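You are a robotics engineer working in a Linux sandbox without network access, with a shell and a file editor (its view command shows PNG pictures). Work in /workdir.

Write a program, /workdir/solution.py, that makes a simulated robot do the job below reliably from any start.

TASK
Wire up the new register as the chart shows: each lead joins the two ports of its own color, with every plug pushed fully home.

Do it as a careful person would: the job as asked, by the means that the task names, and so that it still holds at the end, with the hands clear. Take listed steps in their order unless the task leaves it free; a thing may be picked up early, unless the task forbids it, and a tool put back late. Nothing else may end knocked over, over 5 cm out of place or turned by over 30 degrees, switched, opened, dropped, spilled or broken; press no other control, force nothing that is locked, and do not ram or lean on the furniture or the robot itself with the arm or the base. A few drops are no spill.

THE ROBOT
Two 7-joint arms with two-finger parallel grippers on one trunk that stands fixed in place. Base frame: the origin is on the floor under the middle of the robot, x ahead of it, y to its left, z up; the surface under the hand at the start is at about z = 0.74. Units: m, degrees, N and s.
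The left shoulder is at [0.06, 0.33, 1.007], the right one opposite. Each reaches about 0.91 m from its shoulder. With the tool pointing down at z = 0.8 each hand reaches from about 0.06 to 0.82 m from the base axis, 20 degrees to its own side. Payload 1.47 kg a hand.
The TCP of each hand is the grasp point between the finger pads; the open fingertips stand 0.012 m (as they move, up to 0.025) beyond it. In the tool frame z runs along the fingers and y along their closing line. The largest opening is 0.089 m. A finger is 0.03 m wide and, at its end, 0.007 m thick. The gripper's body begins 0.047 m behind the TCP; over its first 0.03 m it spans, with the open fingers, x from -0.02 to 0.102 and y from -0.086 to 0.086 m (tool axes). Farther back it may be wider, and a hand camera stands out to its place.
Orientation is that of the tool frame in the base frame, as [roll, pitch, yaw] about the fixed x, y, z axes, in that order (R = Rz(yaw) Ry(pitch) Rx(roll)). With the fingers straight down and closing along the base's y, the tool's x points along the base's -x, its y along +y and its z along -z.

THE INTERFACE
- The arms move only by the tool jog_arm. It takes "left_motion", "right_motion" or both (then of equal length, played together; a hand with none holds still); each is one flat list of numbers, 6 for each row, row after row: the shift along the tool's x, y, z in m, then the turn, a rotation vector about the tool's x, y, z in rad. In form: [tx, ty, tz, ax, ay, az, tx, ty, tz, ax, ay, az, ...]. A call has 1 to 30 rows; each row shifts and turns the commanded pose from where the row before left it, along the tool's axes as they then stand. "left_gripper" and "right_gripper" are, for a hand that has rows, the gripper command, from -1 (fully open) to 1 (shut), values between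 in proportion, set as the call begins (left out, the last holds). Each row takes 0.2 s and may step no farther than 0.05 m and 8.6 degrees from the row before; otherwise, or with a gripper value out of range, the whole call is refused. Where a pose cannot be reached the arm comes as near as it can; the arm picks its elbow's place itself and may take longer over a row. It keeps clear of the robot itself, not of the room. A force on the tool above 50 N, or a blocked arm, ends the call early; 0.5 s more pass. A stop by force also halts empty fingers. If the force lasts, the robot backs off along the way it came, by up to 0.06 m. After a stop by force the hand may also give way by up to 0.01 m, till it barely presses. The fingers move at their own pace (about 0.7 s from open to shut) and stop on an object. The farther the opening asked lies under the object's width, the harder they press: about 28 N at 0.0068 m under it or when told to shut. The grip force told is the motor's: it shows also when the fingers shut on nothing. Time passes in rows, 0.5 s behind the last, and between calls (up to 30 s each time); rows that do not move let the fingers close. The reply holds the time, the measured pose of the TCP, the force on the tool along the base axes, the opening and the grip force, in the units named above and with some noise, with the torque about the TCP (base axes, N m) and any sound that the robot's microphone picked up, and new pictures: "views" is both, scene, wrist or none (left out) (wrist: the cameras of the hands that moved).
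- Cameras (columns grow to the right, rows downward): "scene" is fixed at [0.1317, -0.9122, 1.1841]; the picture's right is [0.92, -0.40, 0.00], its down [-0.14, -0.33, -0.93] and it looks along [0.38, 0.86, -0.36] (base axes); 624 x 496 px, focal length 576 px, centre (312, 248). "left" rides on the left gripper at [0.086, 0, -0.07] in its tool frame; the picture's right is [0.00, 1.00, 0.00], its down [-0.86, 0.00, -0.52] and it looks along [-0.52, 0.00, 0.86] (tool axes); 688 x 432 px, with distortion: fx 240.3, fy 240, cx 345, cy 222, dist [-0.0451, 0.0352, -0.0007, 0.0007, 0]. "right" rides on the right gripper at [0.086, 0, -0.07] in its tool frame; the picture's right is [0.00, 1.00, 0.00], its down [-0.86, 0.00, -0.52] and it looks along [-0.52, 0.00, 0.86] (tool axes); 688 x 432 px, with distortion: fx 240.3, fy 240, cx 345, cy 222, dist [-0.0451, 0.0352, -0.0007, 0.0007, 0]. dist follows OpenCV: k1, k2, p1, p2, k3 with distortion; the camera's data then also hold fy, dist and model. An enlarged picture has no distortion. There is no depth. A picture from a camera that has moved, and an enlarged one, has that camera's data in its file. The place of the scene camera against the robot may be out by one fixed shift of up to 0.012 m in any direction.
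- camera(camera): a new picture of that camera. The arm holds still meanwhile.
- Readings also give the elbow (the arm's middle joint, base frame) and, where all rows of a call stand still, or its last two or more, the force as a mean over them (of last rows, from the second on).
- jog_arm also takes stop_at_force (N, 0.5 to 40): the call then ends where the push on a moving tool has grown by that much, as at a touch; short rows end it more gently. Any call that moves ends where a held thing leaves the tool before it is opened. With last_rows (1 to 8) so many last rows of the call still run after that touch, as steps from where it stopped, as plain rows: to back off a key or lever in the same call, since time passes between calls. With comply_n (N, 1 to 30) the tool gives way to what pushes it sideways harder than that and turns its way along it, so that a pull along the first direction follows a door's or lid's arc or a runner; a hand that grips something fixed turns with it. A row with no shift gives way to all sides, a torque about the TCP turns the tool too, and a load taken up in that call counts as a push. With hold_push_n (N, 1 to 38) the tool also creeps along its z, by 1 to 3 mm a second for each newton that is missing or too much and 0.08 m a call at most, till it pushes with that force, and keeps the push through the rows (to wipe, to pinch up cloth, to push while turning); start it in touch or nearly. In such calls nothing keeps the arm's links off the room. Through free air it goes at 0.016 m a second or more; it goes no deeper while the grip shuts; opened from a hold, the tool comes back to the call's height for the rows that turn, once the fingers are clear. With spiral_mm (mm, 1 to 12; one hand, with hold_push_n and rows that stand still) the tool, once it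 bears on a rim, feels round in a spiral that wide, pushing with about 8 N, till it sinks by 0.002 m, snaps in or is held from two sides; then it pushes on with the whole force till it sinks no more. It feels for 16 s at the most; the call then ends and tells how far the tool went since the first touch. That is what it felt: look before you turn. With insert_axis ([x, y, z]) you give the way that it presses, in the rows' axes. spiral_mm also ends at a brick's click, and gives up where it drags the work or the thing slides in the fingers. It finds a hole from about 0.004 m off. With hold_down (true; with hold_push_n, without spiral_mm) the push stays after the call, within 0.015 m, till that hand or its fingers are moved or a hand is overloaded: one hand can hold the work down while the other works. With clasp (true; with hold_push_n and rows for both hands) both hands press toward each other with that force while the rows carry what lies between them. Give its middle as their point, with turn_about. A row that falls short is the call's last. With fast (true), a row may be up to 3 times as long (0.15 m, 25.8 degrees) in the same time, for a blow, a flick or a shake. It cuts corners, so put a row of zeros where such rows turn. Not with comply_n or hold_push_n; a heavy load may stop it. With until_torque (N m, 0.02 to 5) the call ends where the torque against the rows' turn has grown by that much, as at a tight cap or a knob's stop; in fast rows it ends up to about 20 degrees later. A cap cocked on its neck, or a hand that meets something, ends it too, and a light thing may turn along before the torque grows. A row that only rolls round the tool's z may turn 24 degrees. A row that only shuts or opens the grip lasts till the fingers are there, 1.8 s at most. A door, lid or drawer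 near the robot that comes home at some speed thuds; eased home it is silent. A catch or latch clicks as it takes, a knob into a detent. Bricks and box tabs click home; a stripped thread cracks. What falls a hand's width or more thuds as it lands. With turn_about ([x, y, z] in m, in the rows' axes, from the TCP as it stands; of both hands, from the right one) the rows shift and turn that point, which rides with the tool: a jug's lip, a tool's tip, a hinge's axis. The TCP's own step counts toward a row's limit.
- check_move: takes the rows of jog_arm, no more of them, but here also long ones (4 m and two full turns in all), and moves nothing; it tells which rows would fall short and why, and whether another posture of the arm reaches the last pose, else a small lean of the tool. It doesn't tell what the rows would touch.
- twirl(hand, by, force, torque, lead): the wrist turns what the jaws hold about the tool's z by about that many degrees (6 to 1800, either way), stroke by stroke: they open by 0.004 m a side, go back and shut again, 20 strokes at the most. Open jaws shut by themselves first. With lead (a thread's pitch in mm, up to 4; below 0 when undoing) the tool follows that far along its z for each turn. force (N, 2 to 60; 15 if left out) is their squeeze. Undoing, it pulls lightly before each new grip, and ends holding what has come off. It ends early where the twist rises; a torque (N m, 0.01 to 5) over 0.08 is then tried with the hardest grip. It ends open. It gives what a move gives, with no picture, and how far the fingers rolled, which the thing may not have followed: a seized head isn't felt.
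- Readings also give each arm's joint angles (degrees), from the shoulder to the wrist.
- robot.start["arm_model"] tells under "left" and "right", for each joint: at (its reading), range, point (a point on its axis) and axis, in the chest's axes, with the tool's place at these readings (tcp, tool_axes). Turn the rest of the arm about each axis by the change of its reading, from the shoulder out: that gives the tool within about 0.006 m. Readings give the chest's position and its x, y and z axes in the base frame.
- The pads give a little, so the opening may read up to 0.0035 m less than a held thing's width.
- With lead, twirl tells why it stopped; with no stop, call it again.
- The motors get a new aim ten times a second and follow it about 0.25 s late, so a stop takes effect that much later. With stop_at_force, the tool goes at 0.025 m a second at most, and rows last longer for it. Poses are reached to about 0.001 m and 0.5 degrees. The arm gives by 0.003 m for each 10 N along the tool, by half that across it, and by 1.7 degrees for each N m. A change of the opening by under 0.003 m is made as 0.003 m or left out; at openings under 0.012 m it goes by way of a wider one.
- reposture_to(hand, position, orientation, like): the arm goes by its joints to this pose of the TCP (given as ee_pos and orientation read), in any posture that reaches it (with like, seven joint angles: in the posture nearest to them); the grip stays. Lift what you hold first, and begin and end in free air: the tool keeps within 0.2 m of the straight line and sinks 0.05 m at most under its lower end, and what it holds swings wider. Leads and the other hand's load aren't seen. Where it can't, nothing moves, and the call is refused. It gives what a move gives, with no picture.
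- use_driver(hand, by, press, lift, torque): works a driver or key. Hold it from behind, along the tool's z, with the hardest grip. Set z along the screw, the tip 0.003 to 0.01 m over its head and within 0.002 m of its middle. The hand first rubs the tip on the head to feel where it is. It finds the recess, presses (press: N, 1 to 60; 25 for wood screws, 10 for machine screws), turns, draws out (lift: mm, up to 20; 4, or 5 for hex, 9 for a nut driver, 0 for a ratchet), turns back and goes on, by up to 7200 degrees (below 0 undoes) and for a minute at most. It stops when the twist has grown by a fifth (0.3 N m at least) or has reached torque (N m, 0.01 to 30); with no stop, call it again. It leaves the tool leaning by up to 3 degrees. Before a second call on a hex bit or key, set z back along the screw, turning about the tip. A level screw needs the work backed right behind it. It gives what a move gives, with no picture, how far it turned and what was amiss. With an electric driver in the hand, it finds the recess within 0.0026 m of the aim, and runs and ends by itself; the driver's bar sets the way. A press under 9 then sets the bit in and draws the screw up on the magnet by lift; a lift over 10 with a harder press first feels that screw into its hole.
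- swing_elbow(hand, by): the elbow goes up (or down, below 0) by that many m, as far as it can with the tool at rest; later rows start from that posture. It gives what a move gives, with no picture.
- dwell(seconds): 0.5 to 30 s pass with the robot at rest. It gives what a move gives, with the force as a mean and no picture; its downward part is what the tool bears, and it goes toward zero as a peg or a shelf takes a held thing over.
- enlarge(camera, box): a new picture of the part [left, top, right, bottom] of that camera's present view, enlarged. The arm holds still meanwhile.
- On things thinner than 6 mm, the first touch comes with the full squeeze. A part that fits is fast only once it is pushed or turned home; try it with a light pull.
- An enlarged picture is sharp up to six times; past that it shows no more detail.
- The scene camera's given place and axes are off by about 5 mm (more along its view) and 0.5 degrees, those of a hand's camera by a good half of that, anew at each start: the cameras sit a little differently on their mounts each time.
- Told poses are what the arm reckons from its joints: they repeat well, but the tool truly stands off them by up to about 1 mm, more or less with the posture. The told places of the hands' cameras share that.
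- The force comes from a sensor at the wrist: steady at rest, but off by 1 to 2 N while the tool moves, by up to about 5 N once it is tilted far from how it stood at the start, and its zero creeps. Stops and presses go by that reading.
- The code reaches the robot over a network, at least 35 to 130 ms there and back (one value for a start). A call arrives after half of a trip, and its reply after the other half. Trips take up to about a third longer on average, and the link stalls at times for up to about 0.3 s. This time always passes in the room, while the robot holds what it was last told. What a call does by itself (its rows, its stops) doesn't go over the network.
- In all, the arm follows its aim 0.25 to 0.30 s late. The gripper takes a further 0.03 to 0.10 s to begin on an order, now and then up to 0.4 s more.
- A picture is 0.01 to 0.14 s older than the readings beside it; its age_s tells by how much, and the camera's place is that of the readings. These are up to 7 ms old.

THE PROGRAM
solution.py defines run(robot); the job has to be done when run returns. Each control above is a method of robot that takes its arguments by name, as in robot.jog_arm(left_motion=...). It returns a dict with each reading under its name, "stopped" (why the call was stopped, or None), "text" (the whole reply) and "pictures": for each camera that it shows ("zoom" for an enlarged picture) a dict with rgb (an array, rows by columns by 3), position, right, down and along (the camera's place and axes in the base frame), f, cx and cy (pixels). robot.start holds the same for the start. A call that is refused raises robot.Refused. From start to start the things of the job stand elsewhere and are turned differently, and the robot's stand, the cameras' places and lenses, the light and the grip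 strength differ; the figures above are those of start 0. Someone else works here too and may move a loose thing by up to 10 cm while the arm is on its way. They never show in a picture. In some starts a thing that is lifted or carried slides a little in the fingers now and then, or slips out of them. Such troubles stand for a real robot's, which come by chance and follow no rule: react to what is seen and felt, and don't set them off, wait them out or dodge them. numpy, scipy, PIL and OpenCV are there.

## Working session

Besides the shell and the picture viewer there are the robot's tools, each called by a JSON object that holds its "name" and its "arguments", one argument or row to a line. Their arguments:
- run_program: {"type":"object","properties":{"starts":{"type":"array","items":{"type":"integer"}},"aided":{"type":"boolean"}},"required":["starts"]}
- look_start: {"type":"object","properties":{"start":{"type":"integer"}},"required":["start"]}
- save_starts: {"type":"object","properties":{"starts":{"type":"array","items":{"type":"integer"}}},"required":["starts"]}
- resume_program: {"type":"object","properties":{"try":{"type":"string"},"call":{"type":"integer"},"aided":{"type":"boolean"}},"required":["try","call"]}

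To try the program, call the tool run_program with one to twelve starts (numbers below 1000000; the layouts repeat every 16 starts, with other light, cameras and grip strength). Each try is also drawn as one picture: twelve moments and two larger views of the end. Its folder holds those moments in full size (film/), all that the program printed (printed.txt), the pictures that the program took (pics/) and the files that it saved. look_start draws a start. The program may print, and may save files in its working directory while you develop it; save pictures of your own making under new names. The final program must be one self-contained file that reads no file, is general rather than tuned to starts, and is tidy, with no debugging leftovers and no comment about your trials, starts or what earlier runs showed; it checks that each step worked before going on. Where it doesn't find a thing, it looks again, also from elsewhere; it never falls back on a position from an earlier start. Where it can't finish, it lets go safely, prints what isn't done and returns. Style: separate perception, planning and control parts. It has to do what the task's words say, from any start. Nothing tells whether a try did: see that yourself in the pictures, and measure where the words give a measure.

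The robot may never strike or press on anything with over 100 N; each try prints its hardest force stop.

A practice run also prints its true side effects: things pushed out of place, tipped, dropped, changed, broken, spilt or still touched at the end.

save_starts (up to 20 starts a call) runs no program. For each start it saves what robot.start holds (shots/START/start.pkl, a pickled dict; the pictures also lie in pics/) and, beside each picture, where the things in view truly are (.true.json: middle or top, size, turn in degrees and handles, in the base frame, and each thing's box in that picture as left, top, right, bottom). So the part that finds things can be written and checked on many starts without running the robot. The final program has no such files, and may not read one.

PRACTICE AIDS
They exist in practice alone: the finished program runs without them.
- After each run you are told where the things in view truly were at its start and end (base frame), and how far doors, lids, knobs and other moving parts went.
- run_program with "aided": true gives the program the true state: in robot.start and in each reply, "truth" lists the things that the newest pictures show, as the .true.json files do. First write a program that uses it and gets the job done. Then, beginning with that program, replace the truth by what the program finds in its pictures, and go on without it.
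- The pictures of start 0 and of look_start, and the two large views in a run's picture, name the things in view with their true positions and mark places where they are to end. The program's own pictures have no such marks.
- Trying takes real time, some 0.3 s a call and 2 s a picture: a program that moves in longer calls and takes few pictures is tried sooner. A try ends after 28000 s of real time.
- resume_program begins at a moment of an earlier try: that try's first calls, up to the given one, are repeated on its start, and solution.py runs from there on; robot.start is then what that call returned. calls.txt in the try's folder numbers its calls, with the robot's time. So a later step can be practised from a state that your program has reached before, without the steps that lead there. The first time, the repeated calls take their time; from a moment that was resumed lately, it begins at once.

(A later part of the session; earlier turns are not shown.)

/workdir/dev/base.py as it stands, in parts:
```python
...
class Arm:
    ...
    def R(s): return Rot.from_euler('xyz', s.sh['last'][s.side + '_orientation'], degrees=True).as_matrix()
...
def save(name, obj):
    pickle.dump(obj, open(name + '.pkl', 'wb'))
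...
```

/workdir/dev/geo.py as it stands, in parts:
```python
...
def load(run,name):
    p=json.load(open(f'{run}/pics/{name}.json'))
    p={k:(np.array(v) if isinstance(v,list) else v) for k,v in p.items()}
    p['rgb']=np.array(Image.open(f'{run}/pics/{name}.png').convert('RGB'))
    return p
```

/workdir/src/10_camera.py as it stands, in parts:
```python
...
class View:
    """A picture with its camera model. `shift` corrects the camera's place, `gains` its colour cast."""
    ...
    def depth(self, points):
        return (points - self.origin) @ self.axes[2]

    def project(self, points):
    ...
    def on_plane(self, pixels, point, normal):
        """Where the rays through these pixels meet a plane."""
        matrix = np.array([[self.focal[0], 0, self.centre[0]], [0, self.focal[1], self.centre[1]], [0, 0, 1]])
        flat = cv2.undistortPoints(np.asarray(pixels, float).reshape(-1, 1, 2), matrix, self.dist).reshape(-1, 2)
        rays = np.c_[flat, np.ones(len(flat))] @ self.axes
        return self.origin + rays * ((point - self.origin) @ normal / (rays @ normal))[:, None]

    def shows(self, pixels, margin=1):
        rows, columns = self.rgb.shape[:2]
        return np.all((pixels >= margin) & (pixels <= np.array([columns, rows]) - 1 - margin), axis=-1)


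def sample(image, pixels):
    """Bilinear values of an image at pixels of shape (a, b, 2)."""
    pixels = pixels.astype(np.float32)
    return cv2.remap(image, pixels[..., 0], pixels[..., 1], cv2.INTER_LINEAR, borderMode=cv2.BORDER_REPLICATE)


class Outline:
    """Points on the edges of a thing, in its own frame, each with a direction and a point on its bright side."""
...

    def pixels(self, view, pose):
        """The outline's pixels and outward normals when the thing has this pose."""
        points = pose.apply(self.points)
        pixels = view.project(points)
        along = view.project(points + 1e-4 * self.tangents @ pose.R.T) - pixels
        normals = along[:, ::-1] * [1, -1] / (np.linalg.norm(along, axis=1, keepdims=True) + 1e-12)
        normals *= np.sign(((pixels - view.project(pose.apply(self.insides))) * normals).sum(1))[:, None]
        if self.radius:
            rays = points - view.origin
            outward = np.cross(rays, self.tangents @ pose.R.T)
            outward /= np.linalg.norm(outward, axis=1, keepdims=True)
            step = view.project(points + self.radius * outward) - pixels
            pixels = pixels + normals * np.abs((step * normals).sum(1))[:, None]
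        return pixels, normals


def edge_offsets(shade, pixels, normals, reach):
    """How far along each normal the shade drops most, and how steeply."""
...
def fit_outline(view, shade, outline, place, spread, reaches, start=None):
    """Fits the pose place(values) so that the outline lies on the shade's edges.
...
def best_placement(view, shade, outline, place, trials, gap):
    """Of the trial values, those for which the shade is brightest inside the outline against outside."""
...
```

View /tmp/a.png

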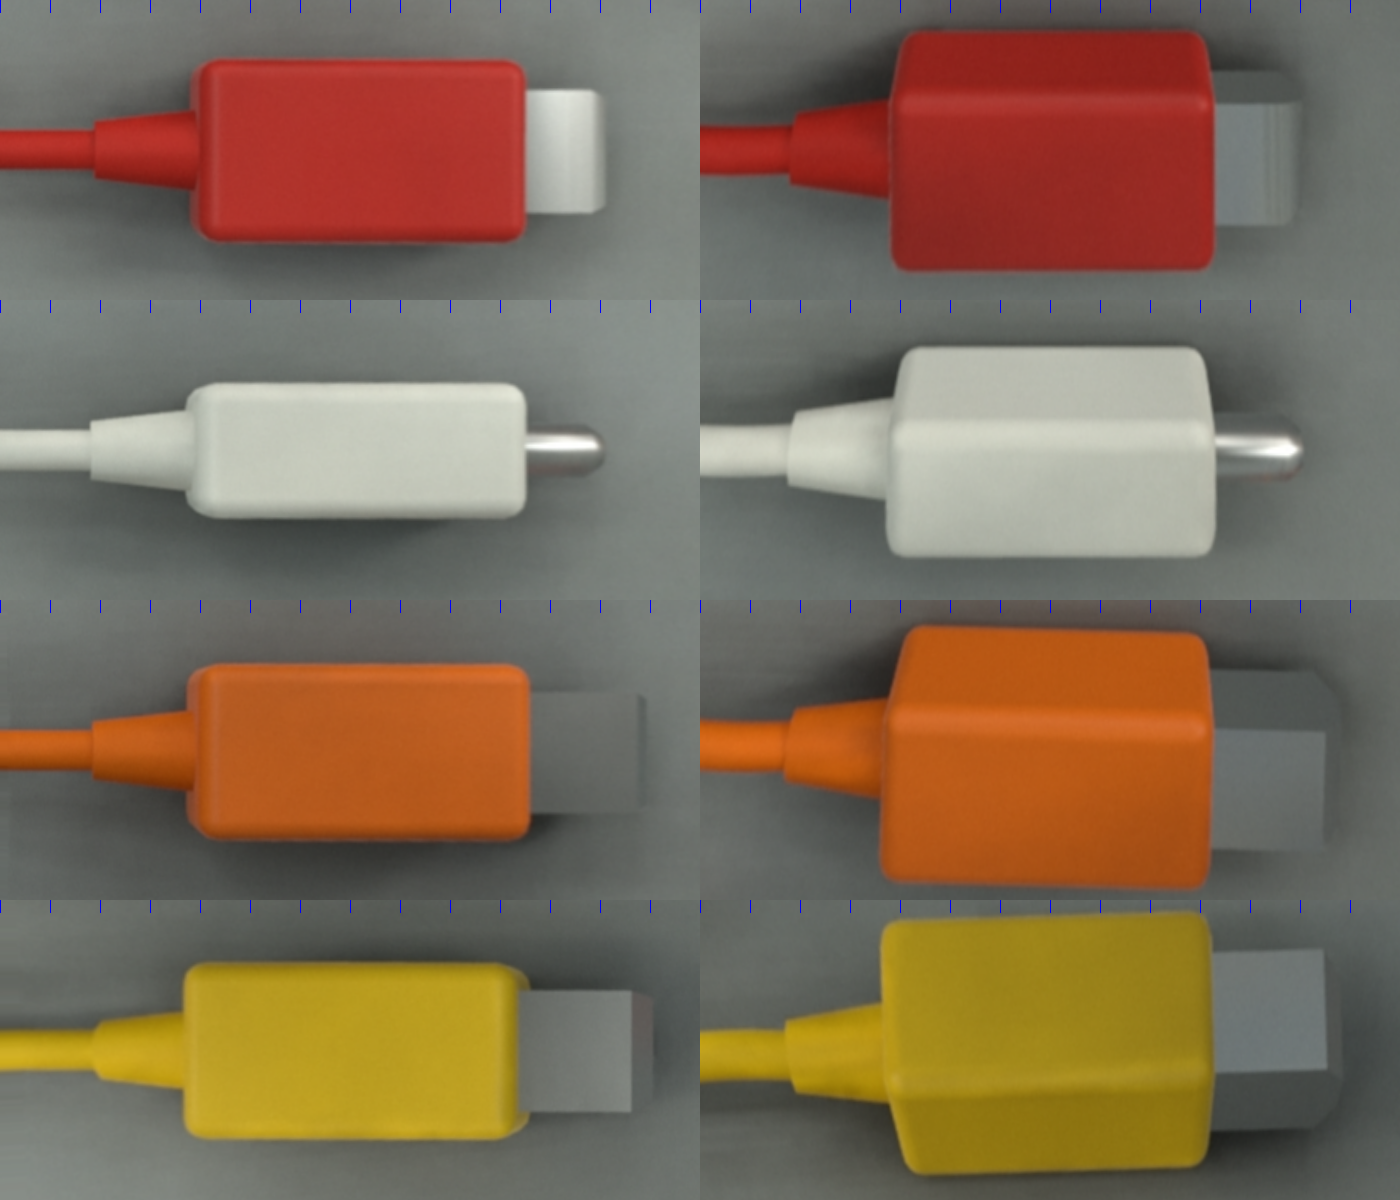

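```bash
cd /workdir; cat > src/00_head.py <<'EOF'
"""Wires up the register: each lead is plugged into the two ports of its own colour.

The hand cameras are first calibrated on the robot's own fingertips and the row of ports is
surveyed. Then, plug by plug: look at the table, choose a plug, a port and a hand, pick the plug
up from above, line it up with the port in one enlarged picture and push it in till it snaps.
A plug that is covered, out of reach or badly turned is first moved to a better place.

Frames: a plug's x runs toward its tip, from the middle of its body; a port's x runs into the
device, from the middle of the hole; z is up in both. Units are m, degrees and N.
"""

import itertools
from dataclasses import dataclass, field, replace

import cv2
import numpy as np
from scipy import ndimage
from scipy.spatial.transform import Rotation

# ----------------------------------------------------------------------------
# The things of the job and the hand
# ----------------------------------------------------------------------------


@dataclass(frozen=True)
class Shape:
    """A kind of plug: its body's section, its metal tip's length and the rim of its port."""
    width: float
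    height: float
    tip: float
    rim: tuple
    is_round: bool = False


FLAT = Shape(0.018, 0.011, 0.009, (0.0146, 0.0071))
SQUARE = Shape(0.017, 0.014, 0.013, (0.0142, 0.0104))
BARREL = Shape(0.013, 0.013, 0.0095, (0.0066, 0.0066), is_round=True)
SHAPES = {"red": FLAT, "green": FLAT, "blue": FLAT, "orange": SQUARE, "yellow": SQUARE, "white": BARREL}
HUES = {"red": (-20, 12), "orange": (12, 35), "yellow": (35, 70), "green": (95, 175), "blue": (195, 255)}

HALF_BODY = 0.016           # half the length of a plug's body
BODY_ROUNDING = 0.002
COLLAR = 0.010              # the strain relief behind the body
CABLE = 0.004               # diameter
LEAD_LENGTH = 0.47
PATCH = (0.034, 0.026)      # the coloured field round a port

TABLE_Z = 0.74
PORT_Z = TABLE_Z + 0.035
TABLE_DEPTH = 0.31          # from the devices' fronts to the table's edge
DEVICE_STEPS = ((0.0, 0.106), (0.032, 0.17), (0.12, 0.35))  # how far back the devices get how high

SIDES = ("left", "right")
OUTWARD = {"left": 1, "right": -1}
FULL_OPENING = 0.089
FINGER_END = 0.025          # beyond the TCP, with the fingers nearly shut
FINGER_HALF_WIDTH = 0.015
FINGER_THICKNESS = 0.008
CAMERA_PLACE = np.array([0.086, 0.0, -0.07])
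X, Y, Z = np.eye(3)

# ----------------------------------------------------------------------------
# Geometry
# ----------------------------------------------------------------------------


def unit(vector):
    return np.asarray(vector, float) / np.linalg.norm(vector)


def turn(axis, degrees):
    return Rotation.from_euler(axis, degrees, degrees=True).as_matrix()


def wrap(degrees):
    return (degrees + 180) % 360 - 180


def ramp(values, low, high):
    return np.clip((values - low) / (high - low), 0, 1)


def grid(xs, ys, z=0.0):
    """The points of a grid, shaped (len(xs), len(ys), 3)."""
    x, y = np.meshgrid(xs, ys, indexing="ij")
    return np.stack([x, y, np.full(x.shape, float(z))], -1)


@dataclass
class Pose:
    p: np.ndarray
    R: np.ndarray = field(default_factory=lambda: np.eye(3))

    def apply(self, points):
        return np.asarray(points, float) @ self.R.T + self.p

    def local(self, points):
        return (np.asarray(points, float) - self.p) @ self.R

    def __matmul__(self, other):
        return Pose(self.apply(other.p), self.R @ other.R)

    def inverse(self):
        return Pose(-self.p @ self.R, self.R.T)

    def moved(self, shift):
        return Pose(self.p + shift, self.R)

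    def ahead(self, distance):
        return self.moved(distance * self.R[:, 0])

    def at_height(self, z):
        return self.moved((z - self.p[2]) * Z)

    def turn_to(self, other):
        """The rotation vector, in this pose's axes, that leads to the other's orientation."""
        return Rotation.from_matrix(self.R.T @ other.R).as_rotvec()

    def gap_to(self, other):
        """Distance and angle to another pose."""
        return np.linalg.norm(other.p - self.p), np.degrees(np.linalg.norm(self.turn_to(other)))

    @property
    def yaw(self):
        return np.degrees(np.arctan2(self.R[1, 0], self.R[0, 0]))


def subdivide(path, step, angle):
    """The path with poses put in between, none farther from the last than this step and angle."""
    poses = [path[0]]
    for start, end in zip(path, path[1:]):
        distance, degrees = start.gap_to(end)
        count = int(max(1, np.ceil(distance / step), np.ceil(degrees / angle)))
        shares = np.arange(1, count + 1) / count
        turns = Rotation.from_rotvec(shares[:, None] * start.turn_to(end)).as_matrix()
        poses += [Pose(start.p + share * (end.p - start.p), start.R @ R) for share, R in zip(shares, turns)]
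    return poses


@dataclass(eq=False)
class Port:
    colour: str
    pose: Pose
    filled: bool = False

    @property
    def seat(self):
        """The pose of a plug that is fully home."""
        return self.pose.ahead(-HALF_BODY)


@dataclass(eq=False)
class Plug:
    """A plug that lies on the table. `cable` follows its cable from the collar on, as far as it shows."""
    colour: str
    pose: Pose
    on_side: bool = False
    score: float = 0.0
    table: "TableMap" = None
    cable: np.ndarray = None

    @property
    def section(self):
        """Width and height as it lies."""
        shape = SHAPES[self.colour]
        return (shape.height, shape.width) if self.on_side else (shape.width, shape.height)


EOF
cat > src/20_ports.py <<'EOF'


def finger_outline(opening):
    """The edges of the two fingertips, in the tool's frame, that the hand's camera sees against the table."""
    edges = []
    for sign in (1, -1):
        def at(x, out, z):
            return x, sign * (opening / 2 + out), z

        inside = at(0.012, 0.003, 0.006)
        edges += [(at(0.014, 0.003, 0.011), at(0.014, 0.0065, 0.011), inside),
                  (at(0.014, 0.0081, 0.010), at(0.014, 0.0081, 0.006), inside),
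                  (at(0.011, 0.0, 0.0105), at(-0.010, 0.0, 0.0105), inside)]
    return Outline(edges, spacing=0.0005)


def camera_shift(picture, tool, opening):
    """How far the camera sits off its told place, along its own axes, as its open fingers show; or None."""
    view, outline = View(picture), finger_outline(opening)
    shade = -np.log(view.rgb.max(2) + 10)

    def place(shift):
        return tool.moved(-np.asarray(shift) @ view.axes)

    steps = np.arange(-0.006, 0.0061, 0.0015)
    start = best_placement(view, shade, outline, place, itertools.product(steps, steps, steps[::2]), 4)
    shift, found = fit_outline(view, shade, outline, place, [0.004] * 3, (8, 5, 3, 2), start)
    return shift if found.mean() > 0.7 else None


def colour_gains(picture):
    """Gains that make the table grey, from a picture whose upper half shows mostly table."""
    rgb = np.asarray(picture["rgb"], float)
    table = np.median(rgb[:len(rgb) // 3].reshape(-1, 3), axis=0)
    return table.mean() / table


# ----------------------------------------------------------------------------
# Perception: colours and ports
# ----------------------------------------------------------------------------

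def colour_masks(rgb, grey):
    """For each lead's colour, how surely each pixel has it (0 to 1). `grey` is the table's brightness."""
    hue, saturation, value = cv2.split(cv2.cvtColor(rgb, cv2.COLOR_RGB2HSV))
    vivid = ramp(saturation, 0.2, 0.4) * ramp(value / grey, 0.25, 0.45)
    masks = {colour: vivid * ((hue - low) % 360 < high - low) for colour, (low, high) in HUES.items()}
    masks["white"] = ramp(rgb.min(2) / grey, 1.1, 1.28) * (1 - ramp(saturation, 0.15, 0.25))
    return {colour: mask.astype(np.float32) for colour, mask in masks.items()}


def colour_shade(view, colour):
    """A picture that is bright where the colour is, and changes smoothly at its edges."""
    if colour == "white":
        return np.log(view.rgb.min(2) + 30)
    hue = np.mean(HUES[colour])
    pure = cv2.cvtColor(np.float32([[[hue % 360, 1, 1]]]), cv2.COLOR_HSV2RGB)[0, 0]
    return (view.rgb @ np.float32(unit(pure - pure.mean()))) / (view.rgb.max(2) + 50)


def port_outline(shape, visible_width=None):
    """A port's edges: those of its patch and of its rim, or as much as shows through a gap this wide."""
    half_y, half_z = np.array(PATCH) / 2
    span = half_y - 0.004 if visible_width is None else visible_width / 2
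    edges = [((0, -span, z), (0, span, z), (0, 0, 0)) for z in (-half_z, half_z)]
    if visible_width is None:
        edges += [((0, y, 0.004 - half_z), (0, y, half_z - 0.004), (0, 0, 0)) for y in (-half_y, half_y)]
    if shape.is_round:
        angles = np.linspace(0, 2 * np.pi, 12, endpoint=False)
        corners = np.c_[np.zeros(12), np.cos(angles), np.sin(angles)]
    else:
        corners = np.array([(0, 1, 1), (0, -1, 1), (0, -1, -1), (0, 1, -1)])
    corners = corners * (0, shape.rim[0] / 2, shape.rim[1] / 2)
    for start, end in zip(corners, np.roll(corners, 1, axis=0)):
        edges.append((0.9 * start + 0.1 * end, 0.1 * start + 0.9 * end, start + end))
    return Outline(edges, spacing=0.0007)


def port_candidates(view):
    """Coloured patches at the ports' height with a hole in them and a dark ground: (score, colour, place)."""
    step = 0.002
    xs, ys = np.arange(0.42, 0.82, step), np.arange(-0.8, 0.8, step)
    grey = np.median(view.rgb[:len(view.rgb) // 4])
    masks = colour_masks(view.rgb, grey)
    masks["white"] = ramp(view.rgb.min(2) / grey, 0.45, 0.85).astype(np.float32)
    masks["light"] = ramp(view.rgb.max(2) / grey, 0.45, 0.85).astype(np.float32)
    levels = {dz: view.project(grid(xs, ys, PORT_Z + dz)) for dz in (-0.024, -0.017, -0.009, 0.0, 0.009)}

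    def band(name, dz, dy, width):
        values = sample(masks[name], levels[dz]) * view.shows(levels[dz])
        return ndimage.shift(ndimage.uniform_filter1d(values, round(width / step), axis=1), (0, dy / step), order=0)

    ground = (band("light", -0.024, 0, 0.03) + band("light", -0.017, 0, 0.03)) / 2
    found = []
    for colour in SHAPES:
        ring = np.min([band(colour, -0.009, 0, 0.026), band(colour, 0.009, 0, 0.026),
                       band(colour, 0.0, 0.012, 0.006), band(colour, 0.0, -0.012, 0.006)], axis=0)
        beside = (band(colour, 0.0, 0.022, 0.006) + band(colour, 0.0, -0.022, 0.006)) / 2
        score = ring - ground - 0.5 * beside - 0.4 * band(colour, 0.0, 0, 0.006)
        peaks = (score == ndimage.maximum_filter(score, 15)) & (score > 0.25)
        found += [(score[i, j], colour, np.array([xs[i], ys[j], PORT_Z])) for i, j in zip(*np.nonzero(peaks))]
    return found


def find_ports(views):
    """The ports that these views show, at most two of a colour, and the frame of their row; or None."""
    sightings = []
    for view in views:
        for score, colour, place in port_candidates(view):
            shift, found = fit_outline(view, colour_shade(view, colour), port_outline(SHAPES[colour]),
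                                       lambda values: Pose(place + values), (0.006, 0.006, 0.0003), (3, 2, 2))
            if found[:4].mean() > 0.6:
                sightings.append((score * view.focal[0] / view.depth(place), colour, place + shift))
    places = np.array([place for _, _, place in sightings]).reshape(-1, 3)
    lines = [np.polyfit([a[1], b[1]], [a[0], b[0]], 1) for a, b in itertools.combinations(places, 2)
             if abs(a[1] - b[1]) > max(0.15, 3 * abs(a[0] - b[0]))]
    if not lines:
        return None
    in_row = max((np.abs(np.polyval(line, places[:, 1]) - places[:, 0]) < 0.006 for line in lines), key=np.sum)
    line = np.polyfit(places[in_row, 1], places[in_row, 0], 1)
    facing = turn("z", -np.degrees(np.arctan(line[0])))
    ports = []
    for _, colour, place in sorted(itertools.compress(sightings, in_row), key=lambda sighting: -sighting[0]):
        is_new = all(abs(port.pose.p[1] - place[1]) > 0.025 for port in ports)
        if is_new and sum(port.colour == colour for port in ports) < 2:
            ports.append(Port(colour, Pose(np.array([np.polyval(line, place[1]), place[1], PORT_Z]), facing)))
    middle = (places[in_row, 1].min() + places[in_row, 1].max()) / 2
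    return ports, Pose(np.array([np.polyval(line, middle), middle, TABLE_Z]), facing)


def measure_port(view, port, gap):
    """The port's pose as seen through the gap between the fingers, or None."""
    shape, shade = SHAPES[port.colour], colour_shade(view, port.colour)
    outline = port_outline(shape, visible_width=gap - 0.004)

    def place(shift):
        return port.pose @ Pose(np.asarray(shift))

    steps = np.arange(-0.005, 0.0051, 0.0007)
    start = best_placement(view, shade, outline, place, itertools.product([0.0], steps, steps), 2.5)
    shift, found = fit_outline(view, shade, outline, place, (0.0015, 0.004, 0.002), (4, 3, 2), start)
    return place(shift) if found[2:].mean() > 0.6 and found[:2].max() > 0.5 else None
EOF
cat > src/30_plugs.py <<'EOF'


# ----------------------------------------------------------------------------
# Perception: plugs and cables
# ----------------------------------------------------------------------------

def body_corners(section, inset=0.0):
    halves = np.array([HALF_BODY, section[0] / 2, section[1] / 2]) - inset
    return np.array(list(itertools.product((-1, 1), repeat=3))) * halves


def body_outline(view, pose, section):
    """The silhouette of a plug's rounded body from this view, but for where its collar hides it."""
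    corners = body_corners(section, BODY_ROUNDING)
    hull = corners[cv2.convexHull(view.project(pose.apply(corners)).astype(np.float32), returnPoints=False).ravel()]
    sides = list(zip(hull, np.roll(hull, -1, axis=0)))
    outline = Outline([(start, end, (0, 0, 0)) for start, end in sides], BODY_ROUNDING, spacing=0.0007)
    behind = np.linspace(-HALF_BODY, -HALF_BODY - 2 * COLLAR, 30)[:, None] * X
    collar = view.project(pose.apply(behind))
    distance = np.linalg.norm(outline.pixels(view, pose)[0][:, None] - collar, axis=2).min(1)
    return outline.part(distance > 0.0043 * view.focal[0] / view.depth(pose.p))


def body_pixels(view, pose, section, margin):
    """The convex polygon that a plug's body, grown by a margin, takes up in the view."""
    return cv2.convexHull(view.project(pose.apply(body_corners(section, -margin))).astype(np.float32))


class TableMap:
    """One view laid out on the table, a millimetre a cell, with the places of each colour."""

    CELL = 0.001
    LEVEL = 0.005

    def __init__(self, view, row, ports):
        self.view = view
        self.frame = row @ Pose(np.array([-TABLE_DEPTH - 0.02, -0.6, self.LEVEL]))
        cells = grid(np.arange(0, TABLE_DEPTH + 0.02, self.CELL), np.arange(0, 1.2, self.CELL))
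        pixels = view.project(self.frame.apply(cells))
        rgb = sample(view.rgb, pixels)
        brightness = rgb.mean(2)
        self.seen = view.shows(pixels)
        typical = np.median(brightness[self.seen]) if self.seen.any() else 1.0
        self.seen &= rgb.max(2) > 0.45 * typical
        plain = self.seen & (np.ptp(rgb, axis=2) < 0.2 * brightness)
        filled = np.where(plain, np.maximum(brightness, 0.85 * typical), typical)
        grey = cv2.medianBlur(np.clip(filled, 1, 255).astype(np.uint8), 61).astype(np.float32)
        self.masks = {colour: mask * self.seen for colour, mask in colour_masks(rgb, grey).items()}
        self.masks["white"][-14:] = 0  # the devices' shiny feet
        self.clutter = np.max(list(self.masks.values()), axis=0)
        self.loose = np.ones(self.seen.shape, np.uint8)
        for port in ports:
            if port.filled:
                shadow = self.cells(port.seat.apply(body_corners((0.018, 0.014), -0.003)))
                cv2.fillConvexPoly(self.loose, cv2.convexHull(shadow.astype(np.int32)), 0)

    def cells(self, points):
        """The map's (column, row) where the view shows these points."""
        rays = points - self.view.origin
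        reach = (self.frame.p[2] - self.view.origin[2]) / rays[..., 2:]
        return self.frame.local(self.view.origin + reach * rays)[..., 1::-1] / self.CELL

    def at(self, layer, points):
        cells = self.cells(points)
        return ndimage.map_coordinates(layer, [cells[..., 1], cells[..., 0]], order=0)

    def others(self, colour):
        return np.max([mask for name, mask in self.masks.items() if name != colour], axis=0)


def plug_template(width, heading):
    """Weights for a plug's own colour on the map: for it on the body and the tail, against it all round."""
    cells = Pose(np.zeros(3), turn("z", heading)).local(grid(*[np.arange(-42, 43) * TableMap.CELL] * 2))
    along, across = cells[..., 0], np.abs(cells[..., 1])
    body = (np.abs(along) < HALF_BODY - 0.001) & (across < width / 2 - 0.001)
    tail = (along < -HALF_BODY - 0.003) & (along > -0.040) & (across < 0.0022)
    nose = (along > HALF_BODY + 0.006) & (along < 0.040) & (across < 0.004)
    flank = (np.abs(along) < HALF_BODY + 0.012) & (across > width / 2 + 0.002) & (across < width / 2 + 0.008)
    shoulder = (np.abs(np.abs(along) - HALF_BODY - 0.007) < 0.004) & (across > 0.005) & (across < width / 2 + 0.002)
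    inside = body / body.sum() + 0.5 * tail / tail.sum()
    outside = 0.4 * nose / nose.sum() + 0.6 * flank / flank.sum() + 0.5 * shoulder / shoulder.sum()
    return inside.astype(np.float32), outside.astype(np.float32)


HEADINGS = np.arange(0, 360, 6)
TEMPLATES = {shape: [plug_template(shape.width, heading) for heading in HEADINGS] for shape in (FLAT, SQUARE, BARREL)}


def match_plug(table, colour, own, allowed, cell):
    """The best place and heading for a plug near this cell of the map, and its score."""
    reach = 42 + 16
    window = tuple(slice(index, index + 2 * reach + 1) for index in cell)
    own, allowed = (np.pad(layer, reach)[window] for layer in (own, allowed))
    scores = np.array([cv2.matchTemplate(allowed, inside, cv2.TM_CCORR) - cv2.matchTemplate(own, outside, cv2.TM_CCORR)
                       for inside, outside in TEMPLATES[SHAPES[colour]]])
    k, i, j = np.unravel_index(np.argmax(scores), scores.shape)
    place = np.array([cell[0] + i - 16, cell[1] + j - 16, 0]) * table.CELL
    return table.frame @ Pose(place, turn("z", HEADINGS[k])), scores[k, i, j]


def refine_plug(table, colour, rough, score):
    """Fits the body's silhouette, lying flat and lying on its side. Returns the better plug, or None."""
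    view, shade = table.view, colour_shade(table.view, colour)
    scale = view.focal[0] / view.depth(rough.p)
    fits = []
    for on_side in (False,) if SHAPES[colour].is_round else (False, True):
        section = Plug(colour, rough, on_side).section
        rest = rough.at_height(TABLE_Z + section[1] / 2)
        rest = Pose(view.on_plane(view.project(rough.p), rest.p, Z)[0], rough.R)

        def place(values):
            return rest @ Pose(np.r_[values[:2], 0], turn("z", values[2]))

        outline = body_outline(view, rest, section)
        reaches = np.maximum(np.array([0.004, 0.002, 0.001]) * scale, 2)
        values, found = fit_outline(view, shade, outline, place, (0.004, 0.004, 8), reaches)
        offsets, _ = edge_offsets(shade, *outline.pixels(view, place(values)), reaches[1])
        misfit = np.mean(np.minimum(np.abs(offsets) / scale, 0.002)) + 0.0002 * on_side
        fits.append((misfit, Plug(colour, place(values), on_side, score, table)))
    misfit, plug = min(fits, key=lambda fit: fit[0])
    return plug if misfit < 0.0014 else None


def find_plugs(table, colour):
    """The loose plugs of one colour on a map, the surest first."""
    own = table.masks[colour] * table.loose
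    allowed = np.maximum(own, 0.6 * table.others(colour))
    thick = cv2.GaussianBlur(own, (0, 0), 4.0)
    peaks = np.argwhere((thick == ndimage.maximum_filter(thick, 21)) & (thick > 0.62))
    peaks = sorted(peaks, key=lambda cell: -thick[tuple(cell)])
    spots = [cell for k, cell in enumerate(peaks) if all(np.linalg.norm(cell - other) > 8 for other in peaks[:k])]
    plugs = []
    for pose, score in sorted((match_plug(table, colour, own, allowed, cell) for cell in spots[:10]), key=lambda m: -m[1]):
        if score > 0.8 and all(np.linalg.norm(pose.p - plug.pose.p) > 0.016 for plug in plugs):
            plug = refine_plug(table, colour, pose, score)
            if plug:
                plug.cable = trace_cable(table, colour, plug.pose.ahead(-HALF_BODY - COLLAR))
                plugs.append(plug)
    return plugs


CABLE_STEP = 0.006


def trace_cable(table, colour, start):
    """Follows a cable backward from a pose on it, also under other cables. Points are CABLE_STEP apart."""
    allowed = np.maximum(table.masks[colour], 0.4 * table.others(colour))
    points, heading = [start.at_height(TABLE_Z + CABLE / 2).p], start.yaw + 180
    bends = np.arange(-40, 41, 4)
    while len(points) < LEAD_LENGTH / CABLE_STEP:
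        angles = np.radians(heading + bends)
        ways = np.c_[np.cos(angles), np.sin(angles), np.zeros(len(angles))]
        probes = points[-1] + ways[:, None] * np.linspace(0.003, 0.014, 8)[:, None]
        scores = table.at(allowed, probes).mean(1)
        best = np.argmax(ndimage.gaussian_filter1d(scores, 1.2) - 0.15 * (bends / 40) ** 2)
        if scores[best] < 0.3:
            break
        heading += bends[best]
        points.append(points[-1] + CABLE_STEP * ways[best])
    return np.array(points)


def loose_plugs(tables, ports):
    """The plugs still to be plugged in, each as the view that looks most steeply down on it shows it."""
    plugs = []
    for colour in SHAPES:
        wanted = sum(port.colour == colour and not port.filled for port in ports)
        sightings = [plug for table in tables for plug in find_plugs(table, colour)] if wanted else []
        sightings.sort(key=lambda plug: np.linalg.norm(plug.pose.p - plug.table.view.origin) - 0.3 * plug.score)
        kept = []
        for plug in sightings:
            if all(np.linalg.norm(plug.pose.p - other.pose.p) > 0.016 for other in kept):
                kept.append(plug)
        plugs += sorted(kept, key=lambda plug: -plug.score)[:wanted]
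    return plugs


def measure_held_plug(view, colour, expected):
    """The pose of the plug between the fingers, which may have slid or tipped from the expected one; or None."""
    shape, shade = SHAPES[colour], colour_shade(view, colour)
    section = (shape.width, shape.height)

    def place(values):
        along, across, up, pitch, yaw = values
        return expected @ Pose(np.array([along, across, up]), turn("yz", (pitch, yaw)))

    outline = body_outline(view, expected, section)
    trials = itertools.product(np.arange(-0.008, 0.0081, 0.001), [0], np.arange(-0.004, 0.0021, 0.002), (-8, 0, 8), [0])
    start = best_placement(view, shade, outline, place, trials, 4)
    values, found = fit_outline(view, shade, outline, place, (0.004, 0.001, 0.002, 5, 1), (7, 5, 3, 2), start)
    return place(values) if found.mean() > 0.5 else None
EOF
python3 - <<'EOF'
s=open('/workdir/src/10_camera.py').read()
s=s.replace('''    def pixels(self, view, pose):''','''    def part(self, keep):
        """Drops all but these points."""
        self.points, self.tangents, self.insides = self.points[keep], self.tangents[keep], self.insides[keep]
        self.numbers = np.unique(self.numbers[keep], return_inverse=True)[1]
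        return self

    def pixels(self, view, pose):''')
open('/workdir/src/10_camera.py','w').write(s)
EOF
cat > dev/lib.py <<'EOF'
import glob, pickle, json, time, sys, types
_src=''.join(open(f).read() for f in sorted(glob.glob('/workdir/src/*.py')))
open('/workdir/dev/main.py','w').write(_src)
sys.path.insert(0,'/workdir/dev')
from main import *
import main
from PIL import Image
def toolpose(st,side): return Pose(np.array(st[side+'_ee_pos']),Rotation.from_euler('xyz',st[side+'_orientation'],degrees=True).as_matrix())
def loadpic(run,name):
    p=json.load(open(f'{run}/pics/{name}.json'))
    p={k:(np.array(v) if isinstance(v,list) else v) for k,v in p.items()}
    p['rgb']=np.array(Image.open(f'{run}/pics/{name}.png').convert('RGB'))
    return p
def mapimage(tables):
    ims=[]
    for t in tables:
        cells=grid(np.arange(0,TABLE_DEPTH+0.02,t.CELL),np.arange(0,1.2,t.CELL))
        P=t.frame.apply(cells); ims.append((sample(t.view.rgb,t.view.project(P)),np.linalg.norm(P-t.view.origin,axis=2)+10*~t.view.shows(t.view.project(P)),t.masks['white']))
    k=np.argmin([i[1] for i in ims],0)
    im=np.choose(k[...,None],[i[0] for i in ims]); w=np.choose(k,[i[2] for i in ims])
    im=np.clip(im*130/np.median(im),0,255); im[w>0.5]=(255,255,255)
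    return np.ascontiguousarray(im.astype('u1'))
def drawplugs(im,t,plugs):
    for p in plugs:
        c=lambda P:(t.frame.local(P)[...,1::-1]/t.CELL).round().astype(np.int32)
        w=p.section[0]/2
        cv2.polylines(im,[c(p.pose.apply([[-.016,-w,0],[.016,-w,0],[.028,0,0],[.016,w,0],[-.016,w,0]]))],True,(0,255,255) if p.on_side else (255,0,255),1)
        if p.cable is not None:
            for q in c(p.cable): cv2.circle(im,tuple(q),1,(0,0,0),-1)
    return im
EOF
cat > /tmp/t.py <<'EOF'
import sys; sys.path.insert(0,'dev')
from lib import *
ims=[]
for s in (0,1,3,4,6,10,11,13):
    d=pickle.load(open(f'runs/007_start{s}/data.pkl','rb')); t0=time.time()
    sh={c:camera_shift(d['calib'+c]['pic'],toolpose(d['calib'+c]['state'],c),0.0888) for c in SIDES}
    g={c:colour_gains(d['calib'+c]['pic']) for c in SIDES}
    t1=time.time()
    ports,row=find_ports([View(d['survey'+c]['pic'],sh[c],g[c]) for c in SIDES]); t2=time.time()
    print(s,[None if v is None else np.round(v*1000,1) for v in sh.values()],np.round(row.p,4),round(row.yaw,2),' '.join(f'{p.colour[0]}{(p.pose.p[1]-row.p[1])*1000:.0f}' for p in sorted(ports,key=lambda p:p.pose.p[1])))
    T=[TableMap(View(d['over'+c]['pic'],sh[c],g[c]),row,ports) for c in SIDES]
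    pl=loose_plugs(T,ports); t3=time.time()
    tr=[t for c in SIDES for t in d['over'+c]['truth'] if 'plug' in t['name']]
    out=[]
    for p in pl:
        mid=p.pose.ahead((SHAPES[p.colour].tip-0.01)/2).p
        c=[t for t in tr if t['name'].startswith(p.colour)]
        if c: t=min(c,key=lambda t:np.linalg.norm(t['centre']-mid)); e=(mid-t['centre'])*1000; out.append(f"{p.colour[0]}{p.score:.2f}({e[0]:.0f},{e[1]:.0f},{wrap(p.pose.yaw-t['yaw']-90):.0f})")
        else: out.append(f'{p.colour[0]}{p.score:.2f}')
    print('   ',len(pl),*out,f't {t1-t0:.1f} {t2-t1:.1f} {t3-t2:.1f}')
    ims.append(drawplugs(mapimage(T),T[0],pl)[::-1,::-1][:,130:1070])
Image.fromarray(np.vstack([np.hstack(ims[2*i:2*i+2]) for i in range(4)])).save('/tmp/a.png')
EOF
python3 /tmp/t.py
```

```text
0 [array([ 1.9, -3.4,  2.7]), array([-2.9, -1.9, -3.8])] [ 0.5991 -0.0446  0.74  ] -0.14 o-368 g-259 g-80 r-32 b9 w52 r159 b276 w368
    9 r1.50(-3,6,-1) r1.49(-3,4,0) g1.45(-2,-1,0) g1.44(-1,-1,0) b1.47(-2,0,-0) b1.47(-1,1,-0) o1.38(0,-3,-3) w1.47(-1,-2,-1) w1.44(-1,-3,-3) t 0.2 1.3 3.7
1 [array([ 3.7, -3.1, -2.2]), array([-2.3, -0.9, -1.1])] [0.6012 0.0062 0.74  ] 0.06 g-312 g-133 r-87 b-44 w1 r110 b228 w318
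    8 r1.49(-0,-1,0) r1.48(0,-1,-0) g1.46(1,-1,-0) g1.44(0,-1,-1) b1.49(0,-1,1) b1.39(-0,-1,0) w1.43(1,-2,-1) w1.42(1,-1,0) t 0.2 1.2 2.6
3 [array([ 2.4, -3.3,  2.4]), array([-2.7, -1.6, -0.3])] [ 0.6991 -0.0906  0.74  ] -0.07 g-314 g-130 r-89 b-44 w-1 r106 b224 w315
    8 r1.48(-0,3,0) r1.47(-1,4,0) g1.48(-1,-1,-0) g1.48(-0,-1,-0) b1.45(-0,-1,-1) b1.42(-0,-1,-1) w1.44(1,1,1) w1.40(2,6,0) t 0.2 1.2 2.8
4 [array([0.9, 1.8, 1.6]), array([ 3.2, -0.7, -4.4])] [0.5992 0.01   0.74  ] -0.04 g-316 o-179 g-133 r-92 b-46 w-3 r109 b216 w316
    9 r1.47(1,2,-0) r1.47(1,1,1) g1.49(-1,-2,1) g1.45(-1,-2,0) b1.49(-1,-1,0) b1.49(-1,-1,1) o1.39(1,-0,-2) w1.34(1,0,-75) w1.32(0,1,124) t 0.2 1.3 4.0
6 [array([-1.4, -2.8, -0.1]), array([ 0.1, -1. ,  1.3])] [0.6955 0.0593 0.74  ] 0.2 g-313 o-179 g-133 w1 r109 b224 w315
    7 r1.50(-1,0,0) g1.45(-2,-1,-0) g1.45(-1,-1,-0) b1.38(-2,-0,1) o1.28(-0,-0,-1) w1.49(-0,-0,-0) w1.48(-1,-0,-0) t 0.2 1.2 5.6
10 [array([ 0.8, -2.6, -1.3]), array([ 0.1, -4.6, -1.2])] [ 0.6522 -0.0895  0.74  ] 0.18 g-317 o-179 g-131 r-91 b-43 w0 b224 w317
    8 r1.49(2,1,0) g1.48(3,-1,-0) g1.47(3,-1,-0) b1.45(3,-0,-1) b1.44(3,-1,-0) o1.30(3,2,1) w1.46(2,-0,0) w1.45(3,0,-1) t 0.2 1.2 4.6
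11 [array([ 0.7,  3.7, -4.5]), array([ 0.3, -1.4, -4.7])] [0.5481 0.0585 0.74  ] -0.08 g-315 g-131 r-87 b-44 w-0 r107 b225 w315
    7 r1.49(-3,-2,-1) g1.48(-1,-2,-1) g1.47(-1,-1,-0) b1.50(-1,-1,1) b1.49(-0,-1,1) w1.40(-2,-1,-1) w1.39(-2,-1,-2) t 0.2 1.3 2.1
13 [array([ 1.5,  3. , -0.1]), array([-0.7,  0.2,  1.9])] [0.5493 0.109  0.74  ] 0.26 g-315 g-130 r-85 b-42 w1 r109 b225 w315
    8 r1.49(-3,0,-0) r1.13(-3,0,-0) g1.46(2,-1,-0) g1.45(-3,-1,-0) b1.50(2,-0,-0) b1.47(2,0,-1) w1.45(-2,-0,-1) w1.42(-3,-1,-3) t 0.2 1.4 2.1
```

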